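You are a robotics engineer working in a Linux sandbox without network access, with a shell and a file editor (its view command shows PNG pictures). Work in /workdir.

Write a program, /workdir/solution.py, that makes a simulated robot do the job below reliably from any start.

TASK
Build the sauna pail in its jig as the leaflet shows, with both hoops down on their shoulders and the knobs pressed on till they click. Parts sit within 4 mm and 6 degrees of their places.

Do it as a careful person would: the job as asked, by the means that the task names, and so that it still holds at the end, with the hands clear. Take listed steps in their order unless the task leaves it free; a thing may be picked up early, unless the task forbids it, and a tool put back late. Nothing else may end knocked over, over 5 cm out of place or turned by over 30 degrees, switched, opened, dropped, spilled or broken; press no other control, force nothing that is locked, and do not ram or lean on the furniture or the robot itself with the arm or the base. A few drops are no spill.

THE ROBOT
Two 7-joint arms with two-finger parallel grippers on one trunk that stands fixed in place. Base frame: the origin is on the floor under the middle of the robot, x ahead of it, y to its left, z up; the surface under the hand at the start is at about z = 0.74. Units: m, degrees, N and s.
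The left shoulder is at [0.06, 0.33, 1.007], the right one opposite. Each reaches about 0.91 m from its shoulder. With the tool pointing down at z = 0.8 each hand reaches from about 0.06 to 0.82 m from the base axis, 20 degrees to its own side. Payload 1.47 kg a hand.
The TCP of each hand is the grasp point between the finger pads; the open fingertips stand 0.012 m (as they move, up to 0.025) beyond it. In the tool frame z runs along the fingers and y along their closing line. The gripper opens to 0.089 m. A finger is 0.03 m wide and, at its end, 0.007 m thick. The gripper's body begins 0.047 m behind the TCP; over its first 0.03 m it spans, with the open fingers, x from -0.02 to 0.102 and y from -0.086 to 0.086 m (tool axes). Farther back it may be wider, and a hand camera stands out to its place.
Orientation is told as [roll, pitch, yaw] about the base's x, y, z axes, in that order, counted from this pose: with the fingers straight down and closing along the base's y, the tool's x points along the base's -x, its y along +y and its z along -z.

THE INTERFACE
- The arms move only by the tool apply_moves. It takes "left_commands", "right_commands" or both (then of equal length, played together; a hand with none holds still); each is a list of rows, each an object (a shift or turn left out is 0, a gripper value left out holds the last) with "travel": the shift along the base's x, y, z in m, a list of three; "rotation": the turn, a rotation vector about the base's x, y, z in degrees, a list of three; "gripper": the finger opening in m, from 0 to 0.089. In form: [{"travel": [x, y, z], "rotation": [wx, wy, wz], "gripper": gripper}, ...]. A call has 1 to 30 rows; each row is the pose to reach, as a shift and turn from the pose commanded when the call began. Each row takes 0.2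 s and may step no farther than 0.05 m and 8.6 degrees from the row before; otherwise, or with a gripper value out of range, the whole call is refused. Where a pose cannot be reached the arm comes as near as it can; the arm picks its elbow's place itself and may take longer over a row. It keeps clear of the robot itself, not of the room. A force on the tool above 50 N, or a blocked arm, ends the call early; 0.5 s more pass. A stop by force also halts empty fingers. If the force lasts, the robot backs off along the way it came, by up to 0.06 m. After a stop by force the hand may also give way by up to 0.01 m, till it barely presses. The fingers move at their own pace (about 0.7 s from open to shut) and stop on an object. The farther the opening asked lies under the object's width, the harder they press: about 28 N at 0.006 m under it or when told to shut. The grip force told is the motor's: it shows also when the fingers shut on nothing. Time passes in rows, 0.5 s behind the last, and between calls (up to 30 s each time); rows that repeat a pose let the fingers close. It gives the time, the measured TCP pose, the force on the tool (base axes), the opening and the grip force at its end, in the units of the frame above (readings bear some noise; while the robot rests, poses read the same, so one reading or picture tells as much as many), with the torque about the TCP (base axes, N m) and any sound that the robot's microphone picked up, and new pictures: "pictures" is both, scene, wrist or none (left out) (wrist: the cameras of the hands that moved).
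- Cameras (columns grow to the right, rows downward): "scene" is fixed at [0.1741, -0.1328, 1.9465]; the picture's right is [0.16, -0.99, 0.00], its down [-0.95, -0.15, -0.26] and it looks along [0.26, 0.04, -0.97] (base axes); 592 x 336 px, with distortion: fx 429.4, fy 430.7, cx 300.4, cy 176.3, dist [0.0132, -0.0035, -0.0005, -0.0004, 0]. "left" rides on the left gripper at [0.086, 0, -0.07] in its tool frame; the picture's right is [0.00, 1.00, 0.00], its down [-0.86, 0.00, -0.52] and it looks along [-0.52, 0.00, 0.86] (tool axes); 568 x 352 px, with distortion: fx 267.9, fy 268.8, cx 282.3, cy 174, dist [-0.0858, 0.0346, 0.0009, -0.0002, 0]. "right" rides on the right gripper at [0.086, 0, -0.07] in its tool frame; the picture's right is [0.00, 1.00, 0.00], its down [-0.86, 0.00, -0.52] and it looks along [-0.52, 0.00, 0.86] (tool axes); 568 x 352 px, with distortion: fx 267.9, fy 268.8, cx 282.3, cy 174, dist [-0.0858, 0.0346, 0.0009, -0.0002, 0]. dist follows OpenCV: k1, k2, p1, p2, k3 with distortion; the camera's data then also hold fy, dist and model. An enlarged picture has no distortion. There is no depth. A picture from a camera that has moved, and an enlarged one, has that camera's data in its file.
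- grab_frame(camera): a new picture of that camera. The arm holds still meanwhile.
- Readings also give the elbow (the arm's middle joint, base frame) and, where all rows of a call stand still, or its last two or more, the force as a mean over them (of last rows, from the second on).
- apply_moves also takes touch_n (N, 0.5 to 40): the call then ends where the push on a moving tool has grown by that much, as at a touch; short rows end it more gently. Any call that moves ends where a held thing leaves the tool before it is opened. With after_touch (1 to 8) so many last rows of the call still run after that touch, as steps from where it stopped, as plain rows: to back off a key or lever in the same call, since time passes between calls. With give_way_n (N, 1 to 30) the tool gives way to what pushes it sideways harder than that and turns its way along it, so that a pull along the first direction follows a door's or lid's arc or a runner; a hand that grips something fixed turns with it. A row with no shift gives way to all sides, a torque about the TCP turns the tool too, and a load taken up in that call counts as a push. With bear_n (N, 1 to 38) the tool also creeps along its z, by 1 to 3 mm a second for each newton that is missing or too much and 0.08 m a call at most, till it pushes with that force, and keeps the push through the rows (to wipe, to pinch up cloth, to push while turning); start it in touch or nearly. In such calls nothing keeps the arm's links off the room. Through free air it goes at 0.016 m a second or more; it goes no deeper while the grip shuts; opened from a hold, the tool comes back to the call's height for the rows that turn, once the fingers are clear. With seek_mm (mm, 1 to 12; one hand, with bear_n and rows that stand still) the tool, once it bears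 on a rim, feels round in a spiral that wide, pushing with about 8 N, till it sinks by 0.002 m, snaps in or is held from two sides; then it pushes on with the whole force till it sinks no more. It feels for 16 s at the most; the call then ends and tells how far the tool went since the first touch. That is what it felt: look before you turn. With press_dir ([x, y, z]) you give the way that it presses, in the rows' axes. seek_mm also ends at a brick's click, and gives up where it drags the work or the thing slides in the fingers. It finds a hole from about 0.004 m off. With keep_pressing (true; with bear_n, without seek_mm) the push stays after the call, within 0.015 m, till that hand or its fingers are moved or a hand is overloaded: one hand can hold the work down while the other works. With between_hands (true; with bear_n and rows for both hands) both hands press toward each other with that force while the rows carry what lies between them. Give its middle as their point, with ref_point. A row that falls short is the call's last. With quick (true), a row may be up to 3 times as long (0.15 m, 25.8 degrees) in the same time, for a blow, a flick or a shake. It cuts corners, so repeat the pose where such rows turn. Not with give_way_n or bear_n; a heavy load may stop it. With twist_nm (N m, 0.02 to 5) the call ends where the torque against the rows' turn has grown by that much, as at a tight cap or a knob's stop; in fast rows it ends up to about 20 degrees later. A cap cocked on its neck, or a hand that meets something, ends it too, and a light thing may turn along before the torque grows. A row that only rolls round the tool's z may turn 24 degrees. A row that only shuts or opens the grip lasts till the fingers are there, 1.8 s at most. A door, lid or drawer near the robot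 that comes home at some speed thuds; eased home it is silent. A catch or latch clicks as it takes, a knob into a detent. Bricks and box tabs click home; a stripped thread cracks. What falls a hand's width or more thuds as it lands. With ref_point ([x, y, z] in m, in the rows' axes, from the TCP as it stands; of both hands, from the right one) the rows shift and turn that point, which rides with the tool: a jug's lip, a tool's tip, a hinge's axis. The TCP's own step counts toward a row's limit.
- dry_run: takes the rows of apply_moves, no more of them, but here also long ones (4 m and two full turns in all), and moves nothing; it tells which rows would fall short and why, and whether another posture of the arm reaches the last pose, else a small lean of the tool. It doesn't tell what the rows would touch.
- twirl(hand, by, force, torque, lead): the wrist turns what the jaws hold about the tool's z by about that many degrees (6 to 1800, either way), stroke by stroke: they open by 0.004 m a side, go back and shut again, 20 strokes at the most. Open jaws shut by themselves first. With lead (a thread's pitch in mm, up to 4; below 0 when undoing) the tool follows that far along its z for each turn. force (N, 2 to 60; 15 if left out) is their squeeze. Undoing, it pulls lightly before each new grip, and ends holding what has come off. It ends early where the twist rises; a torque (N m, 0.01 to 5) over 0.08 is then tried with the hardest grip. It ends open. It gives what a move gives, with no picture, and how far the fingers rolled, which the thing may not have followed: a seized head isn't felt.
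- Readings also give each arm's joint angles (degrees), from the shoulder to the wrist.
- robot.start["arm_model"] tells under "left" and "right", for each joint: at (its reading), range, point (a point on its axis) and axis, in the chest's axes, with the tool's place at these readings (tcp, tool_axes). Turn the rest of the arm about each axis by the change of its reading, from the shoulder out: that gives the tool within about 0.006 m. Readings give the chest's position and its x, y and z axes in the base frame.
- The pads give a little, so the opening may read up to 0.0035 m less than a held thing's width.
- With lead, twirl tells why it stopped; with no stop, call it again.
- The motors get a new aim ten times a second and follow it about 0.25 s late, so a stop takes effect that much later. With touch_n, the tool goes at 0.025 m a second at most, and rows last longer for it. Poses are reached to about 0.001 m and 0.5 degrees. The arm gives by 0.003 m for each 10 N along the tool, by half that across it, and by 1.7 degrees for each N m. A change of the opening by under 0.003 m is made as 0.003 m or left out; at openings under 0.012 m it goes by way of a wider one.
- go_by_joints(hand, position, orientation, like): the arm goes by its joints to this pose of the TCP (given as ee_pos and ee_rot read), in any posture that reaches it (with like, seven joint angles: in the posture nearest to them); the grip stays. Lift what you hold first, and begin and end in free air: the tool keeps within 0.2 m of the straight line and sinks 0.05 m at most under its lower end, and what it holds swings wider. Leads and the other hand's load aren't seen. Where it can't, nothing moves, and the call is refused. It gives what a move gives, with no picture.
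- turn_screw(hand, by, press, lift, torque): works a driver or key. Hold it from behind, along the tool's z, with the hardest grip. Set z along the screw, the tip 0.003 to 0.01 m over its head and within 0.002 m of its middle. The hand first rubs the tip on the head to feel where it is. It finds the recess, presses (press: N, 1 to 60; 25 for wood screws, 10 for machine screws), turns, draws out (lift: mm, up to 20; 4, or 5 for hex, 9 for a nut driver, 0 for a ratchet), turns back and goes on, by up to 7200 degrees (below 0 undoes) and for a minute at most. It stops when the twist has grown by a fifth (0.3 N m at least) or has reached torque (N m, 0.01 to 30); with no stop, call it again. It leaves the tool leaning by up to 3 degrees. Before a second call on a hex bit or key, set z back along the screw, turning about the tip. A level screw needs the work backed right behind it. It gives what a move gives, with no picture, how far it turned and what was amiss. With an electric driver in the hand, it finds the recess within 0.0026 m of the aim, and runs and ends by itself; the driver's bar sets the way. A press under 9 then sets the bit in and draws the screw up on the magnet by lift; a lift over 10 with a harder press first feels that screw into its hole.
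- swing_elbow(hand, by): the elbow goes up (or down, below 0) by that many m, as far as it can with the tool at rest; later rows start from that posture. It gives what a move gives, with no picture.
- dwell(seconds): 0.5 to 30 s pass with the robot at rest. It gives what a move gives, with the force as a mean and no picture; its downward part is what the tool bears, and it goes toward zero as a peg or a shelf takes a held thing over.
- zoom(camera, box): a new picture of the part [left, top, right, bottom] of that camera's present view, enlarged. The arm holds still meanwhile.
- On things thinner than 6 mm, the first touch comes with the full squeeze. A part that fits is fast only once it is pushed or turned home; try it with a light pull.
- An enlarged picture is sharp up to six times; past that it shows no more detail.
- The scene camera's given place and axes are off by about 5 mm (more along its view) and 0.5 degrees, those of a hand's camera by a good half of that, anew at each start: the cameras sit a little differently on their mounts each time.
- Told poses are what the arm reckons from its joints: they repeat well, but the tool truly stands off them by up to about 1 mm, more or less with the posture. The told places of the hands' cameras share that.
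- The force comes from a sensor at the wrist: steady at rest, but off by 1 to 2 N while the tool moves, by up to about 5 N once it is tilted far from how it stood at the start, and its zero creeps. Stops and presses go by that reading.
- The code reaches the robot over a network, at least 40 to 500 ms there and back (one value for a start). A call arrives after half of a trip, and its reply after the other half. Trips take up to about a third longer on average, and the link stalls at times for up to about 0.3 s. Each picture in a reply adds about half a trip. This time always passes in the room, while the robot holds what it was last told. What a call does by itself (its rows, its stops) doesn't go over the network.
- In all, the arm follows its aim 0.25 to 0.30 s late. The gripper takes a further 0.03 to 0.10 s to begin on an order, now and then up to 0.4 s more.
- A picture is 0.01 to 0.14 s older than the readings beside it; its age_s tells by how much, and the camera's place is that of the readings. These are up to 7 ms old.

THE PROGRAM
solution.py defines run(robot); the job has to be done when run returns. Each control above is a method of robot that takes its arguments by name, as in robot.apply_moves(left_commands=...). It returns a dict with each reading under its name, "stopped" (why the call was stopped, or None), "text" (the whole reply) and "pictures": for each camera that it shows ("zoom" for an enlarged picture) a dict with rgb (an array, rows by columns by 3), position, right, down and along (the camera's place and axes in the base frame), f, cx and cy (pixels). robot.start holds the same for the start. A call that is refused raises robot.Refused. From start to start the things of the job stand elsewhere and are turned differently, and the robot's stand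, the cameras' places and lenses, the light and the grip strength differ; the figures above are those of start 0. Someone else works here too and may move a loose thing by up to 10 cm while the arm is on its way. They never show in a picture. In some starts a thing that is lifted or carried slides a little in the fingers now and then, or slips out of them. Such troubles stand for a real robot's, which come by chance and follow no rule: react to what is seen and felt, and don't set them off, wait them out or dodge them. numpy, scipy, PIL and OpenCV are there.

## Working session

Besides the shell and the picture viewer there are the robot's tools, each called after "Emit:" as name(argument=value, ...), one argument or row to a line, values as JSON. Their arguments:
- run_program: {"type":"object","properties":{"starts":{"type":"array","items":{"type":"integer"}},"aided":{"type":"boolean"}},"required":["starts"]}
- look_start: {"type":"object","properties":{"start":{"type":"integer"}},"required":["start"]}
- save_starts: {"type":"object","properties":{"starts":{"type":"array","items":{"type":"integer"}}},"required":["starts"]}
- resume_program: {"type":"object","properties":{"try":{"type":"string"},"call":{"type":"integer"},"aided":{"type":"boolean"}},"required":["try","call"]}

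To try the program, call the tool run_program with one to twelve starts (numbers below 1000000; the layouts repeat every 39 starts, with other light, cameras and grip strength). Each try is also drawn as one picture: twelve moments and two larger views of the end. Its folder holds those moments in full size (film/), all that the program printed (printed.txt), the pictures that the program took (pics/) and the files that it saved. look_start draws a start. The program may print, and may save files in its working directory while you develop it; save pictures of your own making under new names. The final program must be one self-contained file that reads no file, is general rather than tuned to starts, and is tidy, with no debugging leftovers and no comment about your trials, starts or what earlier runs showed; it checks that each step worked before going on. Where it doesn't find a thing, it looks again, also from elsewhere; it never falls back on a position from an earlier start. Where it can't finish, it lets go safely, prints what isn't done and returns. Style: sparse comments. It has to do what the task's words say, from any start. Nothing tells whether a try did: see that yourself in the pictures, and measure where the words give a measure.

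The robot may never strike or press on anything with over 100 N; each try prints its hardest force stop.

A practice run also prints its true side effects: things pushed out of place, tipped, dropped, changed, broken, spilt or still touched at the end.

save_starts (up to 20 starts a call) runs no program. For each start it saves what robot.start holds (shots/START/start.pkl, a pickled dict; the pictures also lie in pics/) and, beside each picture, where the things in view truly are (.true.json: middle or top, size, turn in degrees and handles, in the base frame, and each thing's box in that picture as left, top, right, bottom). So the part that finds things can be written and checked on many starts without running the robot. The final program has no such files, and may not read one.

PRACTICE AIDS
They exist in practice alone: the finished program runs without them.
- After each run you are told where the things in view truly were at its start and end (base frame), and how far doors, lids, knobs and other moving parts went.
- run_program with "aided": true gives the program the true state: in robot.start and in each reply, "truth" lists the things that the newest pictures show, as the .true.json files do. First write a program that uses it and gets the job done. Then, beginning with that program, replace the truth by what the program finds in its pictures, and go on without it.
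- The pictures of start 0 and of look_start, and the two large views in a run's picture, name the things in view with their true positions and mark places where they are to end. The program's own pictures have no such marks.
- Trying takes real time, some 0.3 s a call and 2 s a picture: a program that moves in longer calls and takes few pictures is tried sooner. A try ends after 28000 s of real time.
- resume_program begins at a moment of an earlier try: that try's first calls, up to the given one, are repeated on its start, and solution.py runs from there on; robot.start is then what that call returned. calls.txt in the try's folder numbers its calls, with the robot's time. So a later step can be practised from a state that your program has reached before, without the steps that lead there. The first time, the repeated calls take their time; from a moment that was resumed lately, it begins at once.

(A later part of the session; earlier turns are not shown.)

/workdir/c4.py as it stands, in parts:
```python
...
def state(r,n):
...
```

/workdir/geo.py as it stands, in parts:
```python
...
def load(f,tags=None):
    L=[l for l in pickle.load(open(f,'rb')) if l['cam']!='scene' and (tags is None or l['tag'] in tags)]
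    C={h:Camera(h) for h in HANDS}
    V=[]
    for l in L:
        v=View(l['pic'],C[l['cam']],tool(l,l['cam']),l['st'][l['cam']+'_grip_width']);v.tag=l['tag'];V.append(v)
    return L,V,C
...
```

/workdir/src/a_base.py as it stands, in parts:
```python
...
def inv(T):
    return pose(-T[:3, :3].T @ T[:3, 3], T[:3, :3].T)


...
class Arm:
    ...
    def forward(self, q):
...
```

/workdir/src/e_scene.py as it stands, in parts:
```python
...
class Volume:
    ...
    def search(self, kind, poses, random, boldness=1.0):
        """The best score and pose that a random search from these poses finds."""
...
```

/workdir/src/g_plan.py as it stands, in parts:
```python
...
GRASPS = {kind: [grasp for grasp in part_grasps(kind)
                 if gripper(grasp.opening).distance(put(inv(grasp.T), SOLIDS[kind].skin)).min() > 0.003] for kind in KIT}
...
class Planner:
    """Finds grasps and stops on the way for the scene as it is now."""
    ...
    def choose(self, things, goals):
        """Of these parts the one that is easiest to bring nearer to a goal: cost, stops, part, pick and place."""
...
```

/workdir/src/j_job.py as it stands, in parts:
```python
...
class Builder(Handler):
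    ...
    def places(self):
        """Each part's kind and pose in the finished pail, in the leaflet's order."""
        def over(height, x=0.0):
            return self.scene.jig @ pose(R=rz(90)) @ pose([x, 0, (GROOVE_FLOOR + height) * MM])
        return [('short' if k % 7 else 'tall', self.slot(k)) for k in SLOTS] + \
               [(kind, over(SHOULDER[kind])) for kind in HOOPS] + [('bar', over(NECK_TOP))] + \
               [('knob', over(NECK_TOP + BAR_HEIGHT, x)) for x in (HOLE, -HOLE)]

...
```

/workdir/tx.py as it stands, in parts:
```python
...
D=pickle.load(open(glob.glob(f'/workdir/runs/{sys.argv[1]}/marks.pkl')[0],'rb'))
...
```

```bash
cd /workdir && cat geo.py tx.py c4.py c6.py c7.py st.py mont.py t8.py mk.sh ed.py; ls runs | tail -30
```

```text
import glob,pickle,json,time,sys,os
for f in sorted(glob.glob('/workdir/src/*.py')): exec(compile(open(f).read(),f,'exec'))
from PIL import Image
from mont import mont
def draw(view,things,k=2,box=None):
    im=cv2.resize(view.rgb,None,fx=k,fy=k,interpolation=cv2.INTER_CUBIC)
    if view.label is None: view.stage(things)
    for t in things:
        i,o=visible_edges(t,view,1500)
        if len(i)==0: continue
        uv=(view.project(put(t.T,t.solid.edge[i]))+0.5)*k-0.5
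        for p,q in zip(uv,o): cv2.circle(im,(int(p[0]*16),int(p[1]*16)),int(5*k+3),(0,255,0) if q else (0,120,255),-1,cv2.LINE_AA,4)
    return Image.fromarray(im)
def tool(l,h): return pose(l['st'][h+'_ee_pos'],Rotation.from_euler('xyz',l['st'][h+'_ee_rot'],degrees=True).as_matrix()@DOWN)
def load(f,tags=None):
    L=[l for l in pickle.load(open(f,'rb')) if l['cam']!='scene' and (tags is None or l['tag'] in tags)]
    C={h:Camera(h) for h in HANDS}
    V=[]
    for l in L:
        v=View(l['pic'],C[l['cam']],tool(l,l['cam']),l['st'][l['cam']+'_grip_width']);v.tag=l['tag'];V.append(v)
    return L,V,C
def truth(s):
    T={}
    for c in ('scene','left','right'):
        for t in json.load(open(f'/workdir/shots/{s%39}/pics/000_{c}.true.json'))['things']: T[(t['name'],tuple(t['centre']))]=t
    return list(T.values())
KIND={'short pale stave':'short','tall brown stave':'tall','wide copper hoop':'wide','narrow copper hoop':'narrow','pail handle bar':'bar','handle knob':'knob'}
def tthing(t):
    k=KIND[t['name']];S=SOLIDS[k]
    return Thing(k,pose([*t['centre'][:2],0.74],rz(t['yaw']))@pose([-S.middle[0],0,0]))
def restore(l):
    st=l['state'];S=Scene();C={h:Camera(h) for h in HANDS}
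    def f(ts):
        out=[]
        for k,T,q,c in ts: t=Thing(k,T);t.quality,t.cover=q,c;out.append(t)
        return out
    S.fixtures,S.built,S.loose,S.outline=f(st['fixtures']),f(st['built']),f(st['loose']),st['outline']
    for h,c in C.items(): c.__dict__.update(st['cams'][h]);c.mounts=list(c.mounts);c.swatches=list(c.swatches)
    v=View(l['pic'],C[l['cam']],tool(l,l['cam']),l['st'][l['cam']+'_grip_width'])
    return S,v,(f(st['held'])[0] if st['held'] else None)
def log(r):
    L=[l for f in sorted(glob.glob(f'/workdir/runs/{r}/log*.pkl')) for l in pickle.load(open(f,'rb'))]
    for l in L:
        if 'pic' in l and l['pic']['rgb'].ndim<3: l['pic']['rgb']=cv2.imdecode(l['pic']['rgb'],1)
    return L
import pickle,sys,glob,re
D=pickle.load(open(glob.glob(f'/workdir/runs/{sys.argv[1]}/marks.pkl')[0],'rb'))
for n,k,a,t in D['texts']:
    if int(sys.argv[2])<=n<=int(sys.argv[3]):
        h='left' if 'left_commands' in a or a.get('hand')=='left' else 'right' if 'right_commands' in a or a.get('hand')=='right' else (sys.argv[4] if len(sys.argv)>4 else 'left')
        rows=a.get(h+'_commands',[])
        s=' | '.join(l.replace(h+'_','') for l in t.splitlines() if (l.startswith(h) and 'joint' not in l and 'elbow' not in l) or not l.startswith(('left','right','chest','clock')))
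        print(n,k,h,len(rows),[round(x*1000,1) for x in rows[-1]['travel']] if rows else '',{x:y for x,y in a.items() if 'comm' not in x and x not in('like','hand','position','orientation')},s[:int(sys.argv[5]) if len(sys.argv)>5 else 330])
from geo import *
np.set_printoptions(suppress=True,precision=2,linewidth=150)
def state(r,n):
    D=pickle.load(open(f'runs/{r}/marks.pkl','rb'));st=D['marks'][n];S=Scene()
    def f(ts):
        out=[]
        for k,T,q,c in ts: t=Thing(k,T);t.quality,t.cover=q,c;out.append(t)
        return out
    S.fixtures,S.built,S.loose,S.outline=f(st['fixtures']),f(st['built']),f(st['loose']),st['outline']
    b=Builder.__new__(Builder);b.scene=S
    return S,{h:Arm(D['start'],h) for h in HANDS},b
if __name__=='__main__':
    S,A,b=state('023_start122',475)
    k,T=b.places()[len(S.built)]
    st,th,pk,pl=Planner(A,S).choose([t for t in S.loose if t.kind==k],[T])
    print(pk.q,pk.loaded[1],pk.loaded[0][-1][:3,3]);print(pl.q,pl.loaded[1]);print([c[:3,3] for c in pl.loaded[0]],pl.tool[:3,2])
    print(A['right'].forward(np.linspace(pk.loaded[1],pl.loaded[1],11))[0][:,:3,3])
from c4 import *
def top(S,extra=(),half=0.33,k=900):
    c=S.jig[:3,3];im=np.full((int(2*half*k*0.85),int(2*half*k),3),200,np.uint8)
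    P=lambda p:np.int32(np.c_[(c[1]+half-p[:,1])*k,(c[0]+half-p[:,0])*k])
    col={PALE:(235,215,150),RED:(170,70,30),BROWN:(140,100,60),DARK:(60,30,20),PAPER:(250,250,250)}
    for t in sorted(S.things,key=lambda t:put(t.T,t.solid.corners)[:,2].max()):
        for p in t.solid.pieces:
            h=cv2.convexHull(P(put(t.T,p.reshape(-1,3))));cv2.fillConvexPoly(im,h,col[t.solid.colour]);cv2.polylines(im,[h],True,(0,0,0))
    for sol,T in extra:
        for p in sol.pieces: cv2.polylines(im,[cv2.convexHull(P(put(T,p.reshape(-1,3))))],True,(0,0,255))
    return Image.fromarray(im)
def last(r): return max(pickle.load(open(f'runs/{r}/marks.pkl','rb'))['marks'])
if __name__=='__main__':
    ims=[]
    for s in (179,180,182,186):
        r=f'024_start{s}';S,A,b=state(r,last(r));ims.append(top(S))
        for t in S.loose:
            if t.kind=='short': print(s,S.jig[:3,3],t.middle,t.T[:3,:3].T.round(2).tolist())
    mont(ims,2,'v/a.png')
from c6 import *
def why(S,arms,t,spot,final=False,most=40):
    P=Planner(arms,S);n=0
    for h in HANDS:
        for g in GRASPS[t.kind]:
            if final and not g.final: continue
            for T in alike(t.kind,spot)[::1 if t.kind=='bar' else 4]:
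                tool=T@g.T
                if tool[2,2]>-0.42: continue
                q,ok=arms[h].postures(tool);q=q[0]
                if not ok[0] and not final: continue
                low=lowest(tool,gripper(g.width))-S.table
                rooms={o.kind+str(i):round(min(Obstacles(S,[o]).room(gripper(w),[tool]) for w in (g.opening,g.width)),2) for i,o in enumerate(S.things) if o is not t}
                v=Visit(h,g,T,q,0);p=P.passable(v,t)
                n+=1
                if n<most: print(h,'tilt',round(180-tilt(tool)),'w',round(g.width/MM),'z',round(g.T[2,3]/MM),q[[3,5,6]].round(),'low',round(low/MM,1),'apart',round(P.apart(h,tool),3),dict(sorted(((k,float(v)) for k,v in rooms.items() if v<1),key=lambda a:a[1])[:3]),p,bool(v.empty),bool(v.loaded))
if __name__=='__main__':
    r=sys.argv[1];S,A,b=state(r,int(sys.argv[2]))
    why(S,A,*[(t,t.T) for t in S.loose if t.kind in STAVES and tilt(t.T)>10][0])
import re,glob,sys,numpy as np
np.set_printoptions(suppress=True,precision=1,linewidth=200)
for f in sorted(glob.glob(f'runs/{sys.argv[1]}*/dev.txt')):
    H=[];miss=[];kind=None;n=0;stops=0;T=[]
    for l in open(f):
        m=re.search(r'(\w+) stops (\d)',l)
        if m: kind=m[1];stops=int(m[2]);n+=1
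        v=lambda s:np.array(s.split(),float)
        m=re.match(r'  held (\S+) (\d+) \[(.*?)\] \[(.*?)\]',l)
        if m and kind in('short','tall'): H.append((float(m[1]),*v(m[3]),*v(m[4])))
        m=re.match(r'  target (\S+) \[(.*?)\]',l)
        if m and kind in('short','tall') and not stops: T.append(v(m[2]))
        m=re.match(r'  lower True \[(.*?)\]',l)
        if m and kind in('short','tall') and v(m[1])[2]>9: miss.append(f'{n}{"r" if stops else ""}:{v(m[1])[2]-4:.0f}')
    if not H: continue
    H=np.array(H);big=[f'q{h[0]}/x{h[1]}z{h[3]}s{h[5]}' for h in H if abs(h[5])>1.2 or abs(h[3])>1.8 or abs(h[1])>1.8]
    print(f[5:-8],'slip' if 'left the tool' in open(f).read() else '','held x',np.median(H[:,1]).round(1),'tgt',np.abs(T).mean(0)[:2] if T else '',' '.join(big),'| miss',' '.join(miss))
import sys,pickle,numpy as np
from PIL import Image
def mont(ims,cols,out):
    w=max(i.size[0] for i in ims);h=max(i.size[1] for i in ims)
    rows=(len(ims)+cols-1)//cols
    M=Image.new('RGB',(w*cols,h*rows))
    for k,i in enumerate(ims): M.paste(i,((k%cols)*w,(k//cols)*h))
    M.save(out)
if __name__=='__main__':
    mont([Image.open(f) for f in sys.argv[3:]],int(sys.argv[2]),sys.argv[1])
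from c6 import *
def scene_of(s):
    fx,lo,out,off=pickle.load(open(f'v/scene{s}.pkl','rb'));S=Scene();S.outline=out
    S.fixtures=[Thing(k,T) for k,T in fx];S.loose=[Thing(k,T) for k,T in lo]
    for t in S.loose: t.quality=0.4
    return S
st=pickle.load(open('shots/3/start.pkl','rb'));arms0={h:Arm(st,h) for h in HANDS}
class Sim(Builder):
    def __init__(s,S,A):
        s.scene=S;s.rig=type('R',(),{})();s.rig.arm=A;s.out=[]
    def move_on(s,things,goals,shun=None,dearest=np.inf):
        t0=time.time();c=Planner(s.rig.arm,s.scene,shun).choose(things,goals);dt=time.time()-t0
        if not c or c[0]>dearest:
            if dearest==np.inf or dt>5: s.out.append(f'no({dt:.0f}s)')
            return False
        _,n,t,a,b=c
        if n or a.cost>3 or b.cost>5: s.out.append(f'{t.kind[0]}{len(s.scene.built)}:{n}{"R" if shun else ""}{a.hand[0]}/t{tilt(t.T):.0f}/g{180-tilt(a.tool):.0f},{180-tilt(b.tool):.0f}/{a.cost:.0f},{b.cost:.0f}/{dt:.0f}s')
        t.T=b.rest
        if not n: s.scene.loose.remove(t);s.scene.built.append(t);return b
    def drag(s,things):
        for t in things:
            t0=time.time();p=Planner(s.rig.arm,s.scene).drag(t)
            if p: t.T=shifted(t.T,(p[1][-1]-p[1][0])[:3,3]);s.out.append(f'drag({time.time()-t0:.0f}s)');return True
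def sim(r):
    if r.isdigit(): S,A=scene_of(r),arms0
    else: S,A,_=state(r,sorted(pickle.load(open(f'runs/{r}/marks.pkl','rb'))['marks'])[1])
    b=Sim(S,A);t0=time.time()
    try:
        for k,T in b.places():
            b.fetch(k,[S.jig@pose([0,0,0.131]) if k in HOOPS else T]);S.built[-1].T=T
    except Mishap as m: b.out.append(f'FAIL {m}');top(S).save(f'v/fail{r}.png')
    print(r,int(r.split('start')[-1])%39,S.jig[:2,3].round(2),f'{time.time()-t0:.0f}s',' '.join(b.out),flush=True)
if __name__=='__main__':
    for s in sys.argv[1:]: sim(s)
cd /workdir; cat src/*.py dev.py $1 > solution.py; python -c "import solution"
def sub(f,a,b,n=1):
    f='/workdir/src/'+f if not f.startswith('/') else f
    s=open(f).read();assert s.count(a)>=1,(f,a);open(f,'w').write(s.replace(a,b) if n==0 else s.replace(a,b,n))

def between(f,a,b,new):
    p='/workdir/src/'+f if not f.startswith('/') else f
    s=open(p).read();i=s.index(a);j=s.index(b,i) if b else len(s);open(p,'w').write(s[:i]+new+s[j:])
022_start92
023_start117
023_start118
023_start119
023_start122
023_start127
023_start128
023_start129
023_start130
023_start133
023_start134
023_start135
023_start140
024_start156
024_start167
024_start173
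024_start179
024_start180
024_start182
024_start186
025_start180
026_start173
027_start173
028_start196
028_start207
028_start211
028_start218
028_start220
028_start221
028_start225
```

```bash
cd /workdir && cut -c1-230 runs/028_start221/dev.txt | sed -n '1,200p'
```

```text
@0 stock stock 0 built; missing [] [('short', [0.705, -0.222, 0.756], 89, 0.49, 2.99), ('short', [0.641, -0.364, 0.749], 88, 0.54, 2.99)]
@85  @85  tall stops 0 left [0.655 0.092 0.839] tilt 0 tool 0 0 w 9 0.0 0.0 0.0 to [ 0.58  -0.062  0.75 ]
  pick 0.61 2.97 [0.001  2.8151]
  grip 0.0096 [ 0.01 -0.06  0.09] [0.001 0.239]
  held 0.56 0 [-0.6  0.  -0. ] [ 0.4 -0.4  0.6]
  target 0.65 [ 0.1  0.2 -0. ]
  lower False [-1.  -1.  -1.5]
  lower False [-0.3 -0.9  2. ]
  placed 0.52 [-0.3  0.4 -0.1] [-0.3 -0.1  0. ]
@118  @118  tall stops 0 right [ 0.745 -0.247  0.839] tilt 0 tool 10 10 w 9 0.2 0.0 0.6 to [ 0.579 -0.199  0.75 ]
  pick 0.59 3.02 [0.0004 2.117 ]
  grip 0.0096 [ 0.81 -0.1   0.46] [0.001 0.487]
  held 0.6 0 [-1.1 -0.3  0.2] [0.4 0.2 0.2]
  target 0.65 [ 0.4  0.6 -0. ]
  lower False [ 1.4 -1.6 -1.4]
  lower True [-1.2  0.1  3.5]
  placed 0.55 [-0.   0.7 -0.2] [-0.4 -0.2 -0.2]
@150  short stops 1 right [ 0.705 -0.222  0.756] tilt 89 tool 47 42 w 15 0.6 0.9 9.9 to [0.556 0.373 0.74 ]
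  pick 0.56 2.22 [0.0015 1.753 ]
  grip 0.0148 [-1.66  0.09  1.22] [0.0003 0.565 ]
  held 0.36 0 [ 0.6 -0.2  1.1] [-0.2 -0.2  0.1]
  lower True [0.2 0.2 6.1]
@174  short stops 0 right [ 0.395 -0.137  0.802] tilt 0 tool 20 20 w 12 0.1 1.0 1.9 to [ 0.609 -0.069  0.75 ]
  pick 0.66 2.9 [0.0008 1.1836]
  grip 0.0112 [0.68 0.04 0.82] [0.0006 0.3577]
  held 0.65 0 [0.3 0.  0.2] [ 0.1  0.  -0.5]
  target 0.77 [-0.3  0.6 -0. ]
  lower False [-1.1  0.  -0.5]
  lower True [0.2 0.3 4.2]
  placed 0.5 [-0.1  0.2  0.1] [-0.4 -0.1 -0.6]
@204  short stops 0 right [0.387 0.082 0.802] tilt 0 tool 20 20 w 12 0.1 1.0 1.9 to [ 0.609 -0.192  0.75 ]
  pick 0.67 2.47 [0.0009 0.5129]
  grip 0.0112 [ 1.48 -0.02  1.08] [0.0013 0.7395]
  held 0.58 0 [-0.5 -0.1 -1.4] [-0.   0.8 -0.2]
  target 0.63 [-0.2  0.1 -0. ]
  lower False [-0.4  0.2 -0.8]
  lower True [0.1 0.3 4.7]
  placed 0.56 [ 0.6  0.2 -0. ] [ 0.1 -0.1 -0.5]
@234  short stops 0 right [ 0.639 -0.014  0.803] tilt 0 tool 2 2 w 12 0.0 0.0 0.0 to [ 0.633 -0.088  0.75 ]
  pick 0.65 2.92 [0.0006 0.2374]
  grip 0.0112 [ 0.54 -0.09  0.21] [0.0003 0.1408]
  held 0.64 0 [-1.4 -0.1 -0.7] [-0.3 -0.9  0.6]
  target 0.69 [-0.1  0.7 -0. ]
  lower False [0.6 0.5 0. ]
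  lower False [-0.2 -0.2  2.9]
  placed 0.53 [-0.2  0.2  0.1] [-1.  -0.2  0.1]
@266  short stops 0 right [0.492 0.141 0.802] tilt 0 tool 2 2 w 12 0.0 0.0 0.0 to [ 0.633 -0.173  0.75 ]
  pick 0.63 2.89 [0.0009 2.5366]
  grip 0.0112 [0.7  0.02 0.2 ] [0.0007 0.2   ]
  held 0.6 0 [ 0.2 -0.1 -0.6] [-0.5 -0.4 -0.3]
  target 0.58 [-0.   0.6 -0. ]
  lower False [ 0.4  0.4 -0.4]
  lower True [0.  0.3 4.1]
  placed 0.34 [ 0.3  0.6 -0.1] [ 0.3 -0.2 -0. ]
@297  short stops 0 right [ 0.441 -0.258  0.802] tilt 0 tool 2 2 w 12 0.0 0.0 0.0 to [ 0.646 -0.115  0.75 ]
  pick 0.74 2.93 [0.0009 1.6269]
  grip 0.0112 [ 0.69 -0.1   0.32] [0.0005 0.1108]
  held 0.67 0 [-0.7 -0.1  0.5] [-0.  -0.3  0.3]
  target 0.64 [-0.2  0.4 -0. ]
  lower False [-0.6  0.1 -1.1]
  lower True [0.5 1.  4. ]
  placed 0.42 [ 0.   0.1 -0. ] [-0.8  0.3 -0.5]
@328  short stops 0 right [ 0.416 -0.191  0.803] tilt 0 tool 2 2 w 12 0.0 0.0 0.0 to [ 0.646 -0.146  0.75 ]
  pick 0.64 2.93 [0.0005 1.4318]
  grip 0.0112 [ 0.63 -0.15  0.51] [0.001  0.3014]
  held 0.66 0 [ 0.1 -0.2  0.4] [-0.5  0.3  0.1]
  target 0.61 [-0.2  0.6 -0. ]
  lower False [ 0.3  0.4 -0.1]
  lower True [ 0.1 -0.   4.3]
  placed 0.4 [-0.2 -0.1  0.2] [ 0.2 -0.2 -0.3]
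@358  short stops 0 left [0.56  0.369 0.802] tilt 0 tool 20 20 w 12 0.1 1.0 1.9 to [ 0.55  -0.069  0.75 ]
  pick 0.54 2.79 [0.0029 0.6066]
  grip 0.0112 [-1.02 -0.69 -1.12] [0.0006 0.2451]
  held 0.29 0 [0.1 0.1 1.8] [-0.5 -1.   0.8]
  target 0.43 [-0.   0.2 -0. ]
  lower False [ 1.7  0.5 -0.3]
  held 0.34 2 [ 0.6 -0.1  0.2] [-0.8 -7.3  0.2]
  target 0.42 [-0.3  0.1 -0. ]
  lower False [ 0.3 -0.1 -1. ]
  held 0.34 2 [ 0.3  0.1 -1.1] [ 0.4 -9.8 -0.6]
  target 0.42 [-0.1 -0.2 -0. ]
  lower False [ 0.   0.9 -0.2]
  lower True [-0.3 -0.5 25.2]
  lower False [ 0.  -0.2 -0.6]
  placed 0.53 [0.2 0.2 0. ] [-0.6  0.1 -0.2]
@410  short stops 0 left [0.58  0.087 0.802] tilt 0 tool 20 20 w 12 0.1 1.0 1.9 to [ 0.55  -0.192  0.75 ]
  pick 0.56 2.83 [0.0009 0.0319]
  grip 0.0112 [ 0.84  0.16 -0.49] [0.0003 0.3329]
  held 0.45 0 [2.7 0.7 1. ] [ 0.  -1.4  1.2]
  target 0.52 [-0.5  0.7 -0. ]
  lower False [ 0.5 -0.2 -0.9]
  lower True [0.6 0.3 3.9]
  placed 0.51 [-0.3  0.1 -0.2] [-1.   0.2  0.7]
@441  short stops 0 right [ 0.72  -0.058  0.803] tilt 0 tool 5 5 w 12 0.2 0.3 0.7 to [ 0.526 -0.088  0.75 ]
Looking again: something has turned up.
@449 stock stock 10 built; missing [] [('short', [0.64, -0.363, 0.749], 88, 0.49, 2.99)]
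@500  short stops 0 left [ 0.567 -0.012  0.803] tilt 0 tool 10 10 w 12 0.0 0.0 0.5 to [ 0.526 -0.088  0.75 ]
Looking again: something has turned up.
@503 stock stock 10 built; missing [] [('short', [0.641, -0.364, 0.749], 88, 0.52, 3.0)]
@552  short stops 0 left [ 0.566 -0.012  0.802] tilt 0 tool 10 10 w 12 0.0 0.0 0.5 to [ 0.526 -0.088  0.75 ]
Looking again: something has turned up.
@556 stock stock 10 built; missing [] [('short', [0.641, -0.363, 0.749], 88, 0.52, 2.99)]
@605  short stops 0 left [ 0.567 -0.012  0.802] tilt 0 tool 10 10 w 12 0.0 0.0 0.5 to [ 0.526 -0.088  0.75 ]
Looking again: something has turned up.
@609 stock stock 10 built; missing [] [('short', [0.641, -0.363, 0.749], 88, 0.47, 2.99)]
@658  short stops 0 left [ 0.566 -0.012  0.803] tilt 0 tool 10 10 w 12 0.0 0.0 0.5 to [ 0.526 -0.088  0.75 ]
Looking again: something has turned up.
@662 stock stock 10 built; missing [] [('short', [0.641, -0.363, 0.749], 88, 0.55, 3.01)]
@711  short stops 0 left [ 0.566 -0.012  0.802] tilt 0 tool 10 10 w 12 0.0 0.0 0.5 to [ 0.526 -0.088  0.75 ]
Looking again: something has turned up.
Not in place: tall stave, short stave, short stave, short stave, short stave, short stave, wide hoop, narrow hoop, handle bar, knob, knob.
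```

```bash
cd /workdir && python tx.py 028_start221 372 409 left 260; ls runs/028_start221 | tr '\n' ' '
```

```text
372 apply_moves left 10 [1.2, 2.5, 229.6] {} ee_pos: [0.562, 0.3779, 1.1254] | ee_rot: [1.6, -20.1, -136.0] | ft_force: [-1.0, -0.7, -1.6] | mean force: [-1.31, -0.71, -0.92] | wrist_torque: [0.03, -0.13, 0.02] | grip_width: 0.0112 | finger_force: 24.6
374 go_by_joints left 0  {} ee_pos: [0.6007, 0.1725, 1.1289] | ee_rot: [0.8, -6.2, 126.2] | ft_force: [0.4, 0.3, -1.1] | wrist_torque: [-0.04, 0.04, 0.01] | grip_width: 0.0112 | finger_force: 25.2
375 go_by_joints left 0  {} ee_pos: [0.5417, -0.0709, 1.1261] | ee_rot: [1.8, -20.2, 25.2] | ft_force: [0.8, -0.2, -0.6] | wrist_torque: [0.03, 0.09, 0.04] | grip_width: 0.0112 | finger_force: 24.9
376 apply_moves left 4 [0.1, 0.9, -105.0] {} ee_pos: [0.5428, -0.0682, 1.0208] | ee_rot: [1.5, -19.9, 25.3] | ft_force: [1.2, -1.1, 0.2] | wrist_torque: [0.12, 0.17, 0.1] | grip_width: 0.0108 | finger_force: 25.1
377 apply_moves left 5 [-61.0, 19.2, 0.3] {} ee_pos: [0.4807, -0.0499, 1.0212] | ee_rot: [1.8, -19.7, 25.0] | ft_force: [0.8, 0.5, -0.1] | wrist_torque: [-0.07, 0.13, 0.01] | grip_width: 0.0108 | finger_force: 25.2
378 dwell left 0  {'seconds': 0.5} ee_pos: [0.4814, -0.0494, 1.0212] | ee_rot: [1.9, -19.6, 25.0] | ft_force: [0.9, 0.3, -0.4] | mean force: [0.78, 0.22, -0.38] | wrist_torque: [-0.04, 0.12, 0.02] | grip_width: 0.0108 | finger_force: 25.1
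379 zoom left 0  {'camera': 'left', 'box': [27, 16, 471, 291]} 1.21 times; it has an f, cx and cy of its own
380 apply_moves left 6 [55.3, -14.3, 1.7] {} ee_pos: [0.5366, -0.064, 1.0227] | ee_rot: [0.9, -19.3, 25.8] | ft_force: [0.7, 0.1, -0.6] | mean force: [0.84, 0.2, -0.4] | wrist_torque: [-0.02, 0.09, 0.02] | grip_width: 0.0108 | finger_force: 24.7
381 apply_moves left 1 [0.1, 0.3, 0.2] {} ee_pos: [0.5365, -0.064, 1.0228] | ee_rot: [0.9, -19.3, 25.8] | ft_force: [0.8, 0.2, -0.5] | wrist_torque: [-0.04, 0.09, 0.01] | grip_width: 0.0108 | finger_force: 25.0
382 apply_moves left 24 [0.2, 0.3, -119.9] {'touch_n': 4} ee_pos: [0.5361, -0.0628, 0.9026] | ee_rot: [1.3, -18.8, 25.9] | ft_force: [0.5, 1.3, -0.6] | wrist_torque: [0.13, 0.13, 0.06] | grip_width: 0.0108 | finger_force: 25.0
383 apply_moves left 5 [5.4, -7.4, 0.3] {'touch_n': 2.5} ee_pos: [0.5368, -0.0636, 0.903] | ee_rot: [1.3, -18.7, 26.0] | ft_force: [0.3, 1.5, 0.0] | wrist_torque: [0.09, 0.1, 0.05] | grip_width: 0.0112 | finger_force: 24.6 | stopped in row 2 (left hand): the force on the tool changed by as much as was asked; the com
384 apply_moves left 1 [-0.1, -0.1, -0.1] {} ee_pos: [0.536, -0.063, 0.9028] | ee_rot: [1.0, -19.0, 26.1] | ft_force: [-0.1, 1.0, -0.4] | wrist_torque: [0.05, 0.13, 0.04] | grip_width: 0.0112 | finger_force: 24.9
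385 apply_moves left 13 [0.7, -0.7, 120.1] {} ee_pos: [0.5367, -0.0645, 1.0231] | ee_rot: [0.8, -19.0, 26.1] | ft_force: [0.9, 0.4, -0.5] | wrist_torque: [-0.05, 0.11, 0.01] | grip_width: 0.0108 | finger_force: 24.7
386 apply_moves left 4 [-55.1, 15.4, -0.2] {} ee_pos: [0.4817, -0.0483, 1.0226] | ee_rot: [1.1, -18.9, 25.5] | ft_force: [0.7, 0.2, -0.4] | wrist_torque: [-0.02, 0.1, 0.02] | grip_width: 0.0108 | finger_force: 25.1
387 dwell left 0  {'seconds': 0.5} ee_pos: [0.4822, -0.0486, 1.0229] | ee_rot: [1.1, -18.9, 25.5] | ft_force: [0.6, 0.2, -0.3] | mean force: [0.71, 0.01, -0.35] | wrist_torque: [-0.02, 0.09, 0.02] | grip_width: 0.0108 | finger_force: 24.5
388 zoom left 0  {'camera': 'left', 'box': [33, 17, 471, 288]} 1.23 times; it has an f, cx and cy of its own
389 apply_moves left 6 [54.4, -10.6, 0.9] {} ee_pos: [0.5363, -0.0596, 1.0235] | ee_rot: [-0.3, -11.7, 26.3] | ft_force: [0.3, 0.3, -0.4] | mean force: [0.44, 0.24, -0.49] | wrist_torque: [-0.05, 0.03, 0.01] | grip_width: 0.0108 | finger_force: 24.6
390 apply_moves left 1 [0.3, 0.4, 0.3] {} ee_pos: [0.537, -0.0589, 1.0247] | ee_rot: [0.1, -11.4, 26.2] | ft_force: [0.3, 0.2, -0.6] | wrist_torque: [-0.03, 0.03, 0.0] | grip_width: 0.0108 | finger_force: 24.8
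391 apply_moves left 25 [-0.4, -0.3, -120.9] {'touch_n': 4} ee_pos: [0.5364, -0.0597, 0.9028] | ee_rot: [0.4, -11.9, 26.2] | ft_force: [0.3, 0.3, -0.7] | wrist_torque: [-0.05, 0.02, 0.01] | grip_width: 0.0108 | finger_force: 24.1
392 apply_moves left 6 [7.4, -9.3, 1.0] {'touch_n': 2.5} ee_pos: [0.5379, -0.061, 0.9025] | ee_rot: [0.7, -11.8, 26.2] | ft_force: [0.3, 0.3, -0.7] | wrist_torque: [-0.04, 0.04, 0.0] | grip_width: 0.0108 | finger_force: 25.2 | stopped in row 3 (left hand): the force on the tool changed by as much as was asked; the c
393 apply_moves left 1 [-1.3, 1.8, 1.3] {} ee_pos: [0.5365, -0.0586, 0.9047] | ee_rot: [-0.6, -11.9, 26.5] | ft_force: [0.2, -0.1, -0.7] | wrist_torque: [0.02, 0.01, 0.02] | grip_width: 0.0108 | finger_force: 24.9
394 apply_moves left 12 [0.1, -0.6, 119.1] {} ee_pos: [0.5358, -0.0599, 1.0234] | ee_rot: [0.1, -11.4, 26.2] | ft_force: [0.2, 0.1, -0.7] | wrist_torque: [-0.02, 0.01, 0.0] | grip_width: 0.0108 | finger_force: 24.9
395 apply_moves left 4 [-52.1, 12.2, 0.4] {} ee_pos: [0.4841, -0.0478, 1.0239] | ee_rot: [0.3, -11.9, 26.1] | ft_force: [0.0, 0.1, -0.9] | wrist_torque: [-0.01, -0.03, 0.01] | grip_width: 0.0108 | finger_force: 24.9
396 dwell left 0  {'seconds': 0.5} ee_pos: [0.4845, -0.0475, 1.0239] | ee_rot: [0.3, -11.9, 26.2] | ft_force: [0.3, 0.2, -0.4] | mean force: [0.17, 0.26, -0.59] | wrist_torque: [-0.04, 0.03, 0.01] | grip_width: 0.0108 | finger_force: 25.2
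397 zoom left 0  {'camera': 'left', 'box': [56, 44, 455, 291]} 1.35 times; it has an f, cx and cy of its own
398 apply_moves left 6 [52.7, -6.9, -0.9] {} ee_pos: [0.5371, -0.0541, 1.0235] | ee_rot: [0.4, -1.8, 25.7] | ft_force: [-0.3, 0.0, -1.2] | mean force: [0.08, 0.18, -0.63] | wrist_torque: [0.0, -0.05, 0.02] | grip_width: 0.0108 | finger_force: 25.3
399 apply_moves left 1 [0.1, -0.3, -0.5] {} ee_pos: [0.5373, -0.0543, 1.0233] | ee_rot: [0.4, -1.8, 25.7] | ft_force: [0.0, 0.1, -0.9] | wrist_torque: [-0.02, -0.02, 0.01] | grip_width: 0.0108 | finger_force: 25.3
400 apply_moves left 25 [-0.1, -0.1, -120.3] {'touch_n': 4} ee_pos: [0.5372, -0.0549, 0.9028] | ee_rot: [0.8, -1.5, 25.7] | ft_force: [0.0, 0.0, -0.6] | wrist_torque: [-0.01, -0.02, 0.01] | grip_width: 0.0108 | finger_force: 24.0
401 apply_moves left 8 [9.6, -12.6, 0.2] {'touch_n': 2.5} ee_pos: [0.5466, -0.0673, 0.9027] | ee_rot: [0.7, -2.2, 25.2] | ft_force: [-0.3, 0.2, -0.7] | wrist_torque: [-0.04, -0.06, 0.01] | grip_width: 0.0108 | finger_force: 25.4
402 apply_moves left 1 [0.2, -0.2, 0.3] {} ee_pos: [0.5468, -0.0672, 0.9026] | ee_rot: [0.4, -1.7, 25.8] | ft_force: [-0.2, 0.1, -0.8] | wrist_torque: [-0.02, -0.05, 0.01] | grip_width: 0.0108 | finger_force: 24.6
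403 apply_moves left 20 [0.0, -0.3, -28.6] {'touch_n': 4} ee_pos: [0.5474, -0.0674, 0.8992] | ee_rot: [0.5, -1.8, 25.8] | ft_force: [-0.5, 0.5, 0.0] | wrist_torque: [-0.02, -0.07, 0.01] | grip_width: 0.0108 | finger_force: 24.6 | stopped in row 6 (left hand): the force on the tool changed by as much as was asked; the
404 apply_moves left 4 [-1.9, 2.6, 3.8] {} ee_pos: [0.5452, -0.065, 0.903] | ee_rot: [0.4, -1.7, 25.8] | ft_force: [-0.2, 0.3, -0.6] | wrist_torque: [-0.05, -0.04, 0.01] | grip_width: 0.0108 | finger_force: 24.6
405 apply_moves left 20 [0.3, 0.2, -29.0] {'touch_n': 4} ee_pos: [0.5458, -0.0652, 0.8734] | ee_rot: [0.8, -1.9, 25.3] | ft_force: [0.2, -0.7, -0.2] | wrist_torque: [-0.13, -0.14, 0.01] | grip_width: 0.0112 | finger_force: 25.2
406 apply_moves left 1 [0.0, 0.0, 0.0] {} ee_pos: [0.5448, -0.0649, 0.8734] | ee_rot: [0.8, -1.9, 25.3] | ft_force: [0.0, 0.2, -0.5] | mean force: [0.08, 0.06, -0.53] | wrist_torque: [-0.03, -0.02, 0.01] | grip_width: 0.02 | finger_force: 0.0
407 apply_moves left 6 [-1.2, -1.3, 50.0] {} ee_pos: [0.5442, -0.0659, 0.9239] | ee_rot: [0.7, -1.9, 25.2] | ft_force: [-0.2, 0.3, -0.5] | wrist_torque: [-0.05, -0.05, 0.0] | grip_width: 0.02 | finger_force: 0.1
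408 dwell left 0  {'seconds': 0.5} ee_pos: [0.5443, -0.0658, 0.9237] | ee_rot: [0.8, -1.9, 25.3] | ft_force: [-0.1, 0.4, -0.6] | mean force: [-0.06, 0.34, -0.52] | wrist_torque: [-0.07, -0.04, 0.0] | grip_width: 0.02 | finger_force: 0.1
409 grab_frame left 0  {'camera': 'left'} taken
calls.txt dev.txt film film.png log0.pkl marks.pkl n001_pick.jpg n002_held.jpg n003_target.jpg n004_placed.jpg n005_pick.jpg n006_held.jpg n007_target.jpg n008_placed.jpg n009_pick.jpg n010_held.jpg n011_pick.jpg n012_held.jpg n013_target.jpg n014_placed.jpg n015_pick.jpg n016_held.jpg n017_target.jpg n018_placed.jpg n019_pick.jpg n020_held.jpg n021_target.jpg n022_placed.jpg n023_pick.jpg n024_held.jpg n025_target.jpg n026_placed.jpg n027_pick.jpg n028_held.jpg n029_target.jpg n030_placed.jpg n031_pick.jpg n032_held.jpg n033_target.jpg n034_placed.jpg n035_pick.jpg n036_held.jpg n037_target.jpg n038_held.jpg n039_target.jpg n040_held.jpg n041_target.jpg n042_placed.jpg n043_pick.jpg n044_held.jpg n045_target.jpg n046_placed.jpg pics printed.txt solution.py 
```

```bash
cd /workdir/runs/028_start221 && python ../../mont.py /workdir/v/a.png 2 n035_pick.jpg n036_held.jpg n038_held.jpg n040_held.jpg n042_placed.jpg n044_held.jpg
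```

```text
(no output)
```

View /workdir/v/a.png

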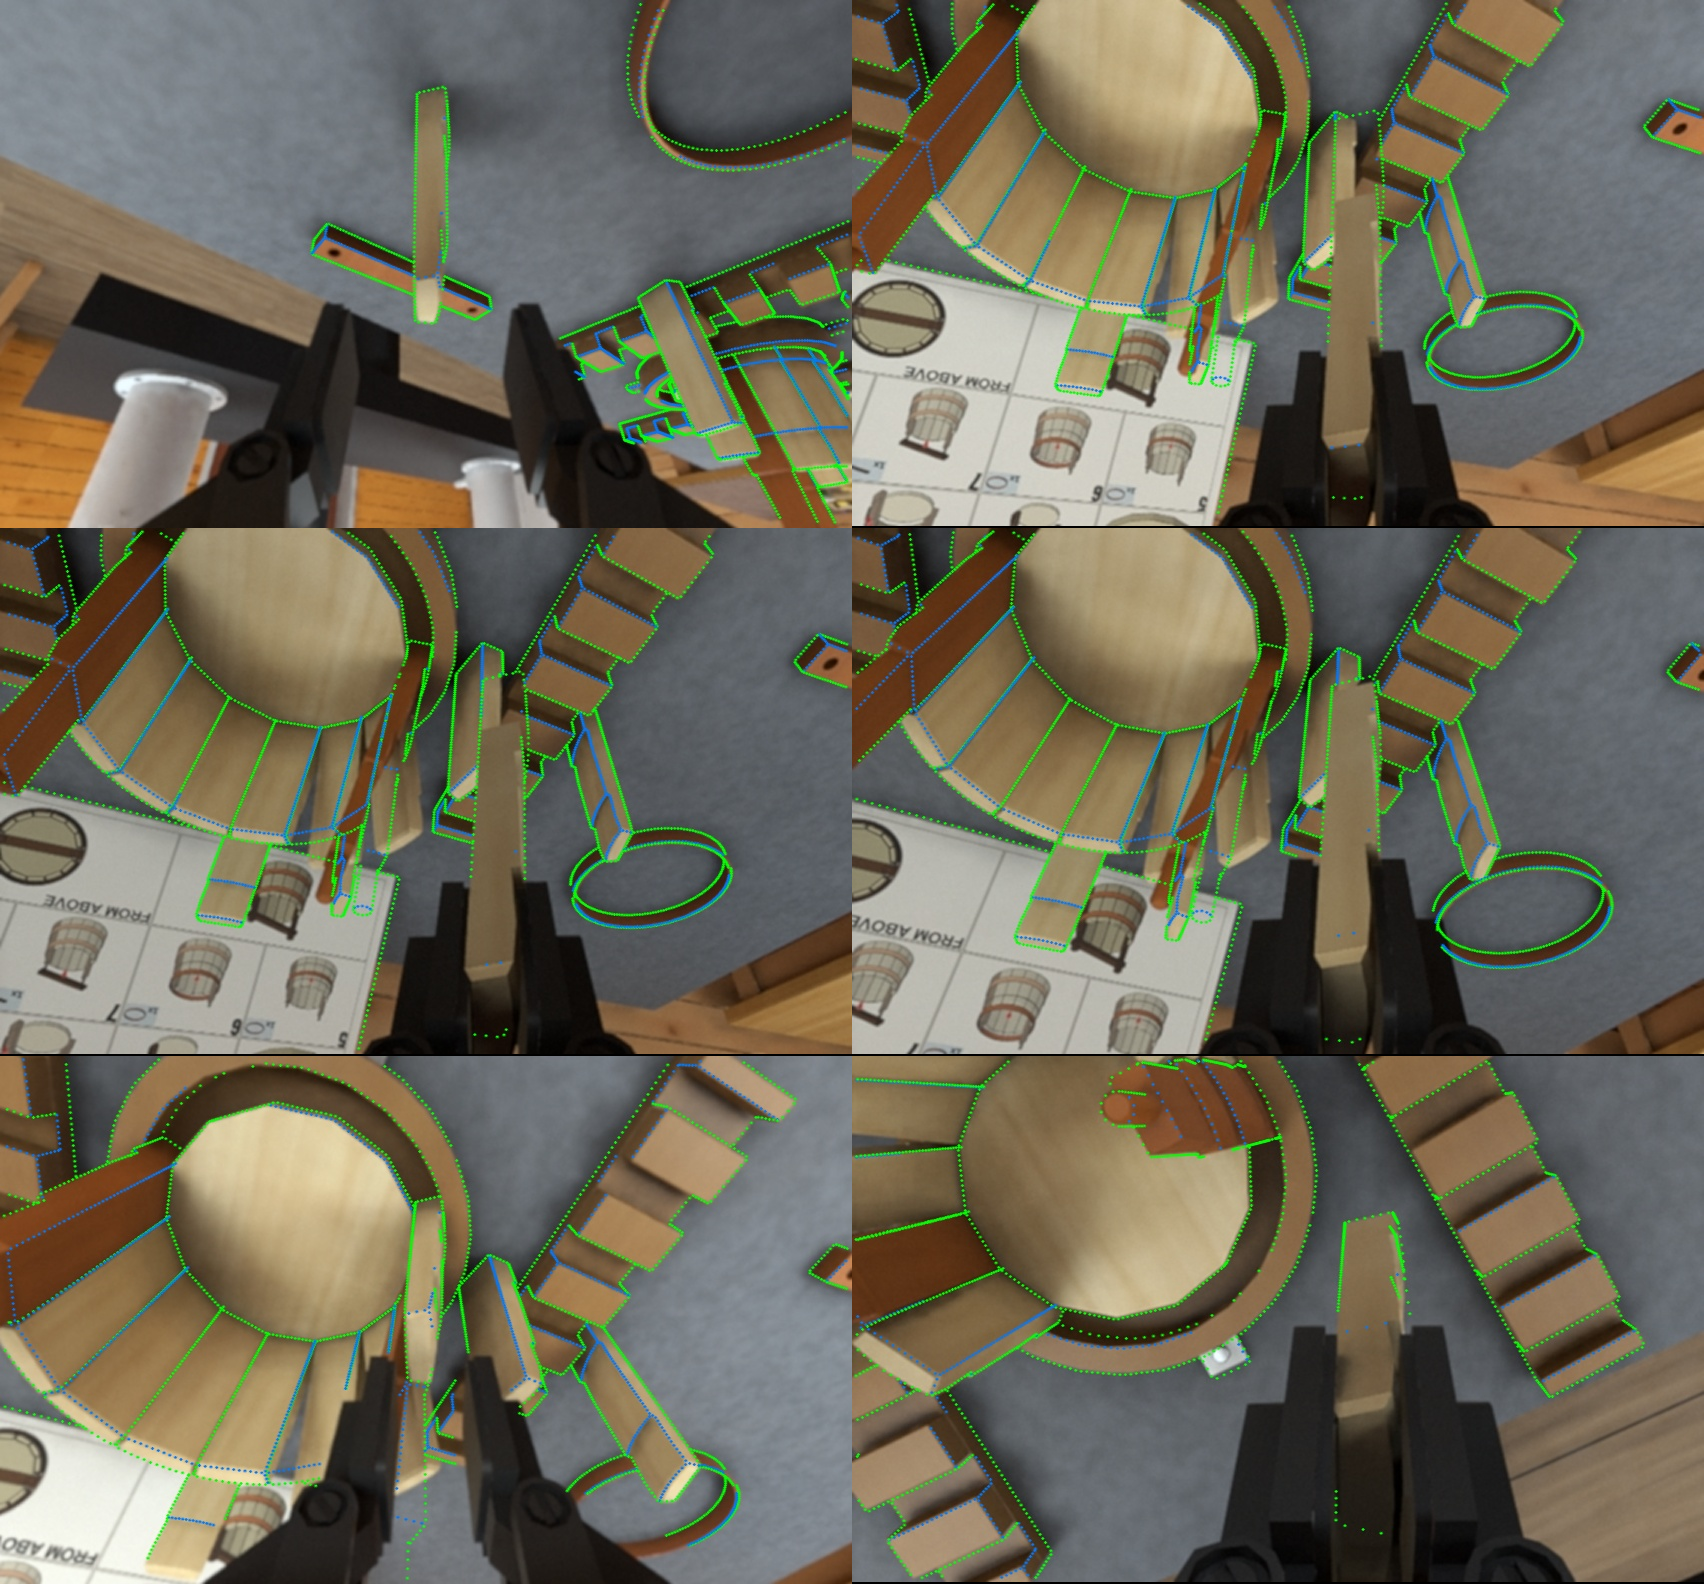

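```bash
cd /workdir && cat > c8.py <<'E'
from c4 import *
import re
def joints(D,n,h):
    t=[t for m,k,a,t in D['texts'] if m==n][0]
    return np.array(eval(re.search(h+r'_joint angles: (\[.*?\])',t)[1])),float(re.search(r'clock: (\S+)',t)[1])
if __name__=='__main__':
    r='028_start221';D=pickle.load(open(f'runs/{r}/marks.pkl','rb'));S,A,b=state(r,358)
    g=[g for g in GRASPS['short'] if g.final]
    k,T=b.places()[len(S.built)]
    c=Planner(A,S).choose([t for t in S.loose if t.kind==k],[T]);pk,pl=c[3:]
    held=inv(pk.grasp.T)
    for a,bb in ((372,374),(374,375)):
        (q0,t0),(q1,t1)=joints(D,a,'left'),joints(D,bb,'left');print(q0,q1,t1-t0)
        for T in A['left'].forward(np.linspace(q0,q1,11))[0]: print((T@held)[:3,3].round(3),T[:3,3].round(3))
E
python c8.py; python tx.py 028_start221 359 371 left 200; sed -n '370,378p' runs/028_start221/calls.txt | cut -c1-250; cat runs/028_start221/printed.txt | cut -c1-400
```

```text
[-11.7  24.2  -0.4  57.8  13.1 113.9  35.8] [ 16.9  30.    1.4  48.   -3.8 107.5 -36.6] 2.699999999999932
[0.56 0.37 1.  ] [0.56 0.38 1.12]
[0.57 0.36 1.  ] [0.57 0.36 1.12]
[0.58 0.34 1.  ] [0.58 0.34 1.12]
[0.59 0.32 1.  ] [0.58 0.32 1.12]
[0.6 0.3 1. ] [0.59 0.3  1.12]
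[0.6  0.28 1.  ] [0.59 0.28 1.12]
[0.61 0.25 1.  ] [0.59 0.26 1.12]
[0.61 0.23 1.  ] [0.6  0.24 1.12]
[0.62 0.2  1.  ] [0.6  0.22 1.13]
[0.62 0.18 1.  ] [0.6  0.2  1.13]
[0.62 0.16 1.  ] [0.6  0.17 1.13]
[ 16.9  30.    1.4  48.   -3.8 107.5 -36.6] [  45.6   31.5    3.7   50.9  -21.8   93.3 -108. ] 2.5
[0.62 0.16 1.  ] [0.6  0.17 1.13]
[0.61 0.13 1.  ] [0.6  0.15 1.13]
[0.61 0.11 1.  ] [0.6  0.13 1.13]
[0.61 0.09 1.  ] [0.59 0.1  1.12]
[0.6  0.06 1.  ] [0.59 0.08 1.12]
[0.6  0.04 1.  ] [0.59 0.05 1.12]
[0.59 0.02 1.  ] [0.58 0.03 1.12]
[ 0.58 -0.01  1.  ] [0.57 0.   1.12]
[ 0.57 -0.03  1.  ] [ 0.56 -0.02  1.12]
[ 0.56 -0.05  1.  ] [ 0.55 -0.05  1.12]
[ 0.55 -0.07  1.  ] [ 0.54 -0.07  1.13]
359 go_by_joints right 0  {} ee_pos: [0.25, -0.5997, 1.1498] | ee_rot: [0.1, 0.1, 40.0] | ft_force: [1.3, 0.0, 0.1] | wrist_torque: [0.01, 0.18, 0.01] | grip_width: 0.02 | finger_force: 0.1
360 go_by_joints left 0  {} ee_pos: [0.5725, 0.3924, 1.0293] | ee_rot: [1.8, -20.1, -135.5] | ft_force: [-1.0, -1.1, -1.0] | wrist_torque: [0.1, -0.13, 0.0] | grip_width: 0.0172 | finger_force: 0.1
361 dwell left 0  {'seconds': 0.5} ee_pos: [0.5725, 0.3923, 1.0293] | ee_rot: [1.8, -20.1, -135.5] | ft_force: [-1.1, -0.9, -1.0] | mean force: [-1.0, -1.04, -1.02] | wrist_torque: [0.08, -0.13, 0.01] | grip_width: 0.0172 | finger_forc
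362 grab_frame left 0  {'camera': 'left'} taken
363 apply_moves left 4 [0.4, -1.2, -116.6] {} ee_pos: [0.5731, 0.3893, 0.9125] | ee_rot: [1.6, -19.8, -135.5] | ft_force: [-1.0, -0.8, -1.1] | wrist_torque: [0.06, -0.13, 0.02] | grip_width: 0.0452 | finger_force: 0.1
364 dwell left 0  {'seconds': 0.5} ee_pos: [0.5731, 0.3894, 0.9125] | ee_rot: [1.6, -19.8, -135.5] | ft_force: [-1.0, -0.8, -0.9] | mean force: [-1.06, -0.8, -1.08] | wrist_torque: [0.07, -0.14, 0.02] | grip_width: 0.0452 | finger_forc
365 grab_frame left 0  {'camera': 'left'} taken
366 apply_moves left 1 [-0.9, -1.2, 0.5] {} ee_pos: [0.5728, 0.3888, 0.9136] | ee_rot: [1.6, -19.8, -136.0] | ft_force: [-1.0, -0.7, -1.1] | wrist_torque: [0.04, -0.13, 0.02] | grip_width: 0.0412 | finger_force: 0.0
367 apply_moves left 1 [-0.6, -0.6, -0.6] {} ee_pos: [0.5723, 0.3879, 0.9127] | ee_rot: [1.7, -20.3, -136.6] | ft_force: [-0.8, -0.8, -1.0] | wrist_torque: [0.06, -0.09, 0.0] | grip_width: 0.0412 | finger_force: 0.1
368 apply_moves left 10 [-11.4, -12.6, -46.6] {'touch_n': 5} ee_pos: [0.5607, 0.3751, 0.866] | ee_rot: [1.7, -20.3, -136.1] | ft_force: [-0.9, -0.7, -0.9] | wrist_torque: [0.05, -0.12, 0.02] | grip_width: 0.0412 | finger_force: 0.0
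369 apply_moves left 1 [0.2, 0.2, 0.1] {} ee_pos: [0.5607, 0.3756, 0.8661] | ee_rot: [1.5, -19.8, -136.1] | ft_force: [-1.0, -0.7, -1.3] | wrist_torque: [0.05, -0.12, 0.02] | grip_width: 0.0412 | finger_force: 0.0
370 apply_moves left 1 [0.0, 0.0, 0.0] {} ee_pos: [0.5606, 0.3758, 0.8659] | ee_rot: [1.8, -19.8, -136.1] | ft_force: [-1.1, -0.6, -1.0] | mean force: [-1.02, -0.69, -1.12] | wrist_torque: [0.04, -0.12, 0.02] | grip_width: 0.0112 | finger_for
371 apply_moves left 6 [0.3, -0.5, 30.2] {} ee_pos: [0.5606, 0.3756, 0.8961] | ee_rot: [1.8, -19.8, -136.1] | ft_force: [-1.2, -0.7, -1.7] | wrist_torque: [0.03, -0.13, 0.02] | grip_width: 0.0112 | finger_force: 24.9
370 684.2 s apply_moves
371 686.9 s go_by_joints
372 689.4 s go_by_joints
373 691.2 s apply_moves
374 693.0 s apply_moves
375 694.3 s dwell
376 694.6 s zoom
377 696.9 s apply_moves
378 697.9 s apply_moves
[('something has turned up.', 6)]
Not in place: tall stave, short stave, short stave, short stave, short stave, short stave, wide hoop, narrow hoop, handle bar, knob, knob.
clock 1375.0 cpu 110 MB 518
```

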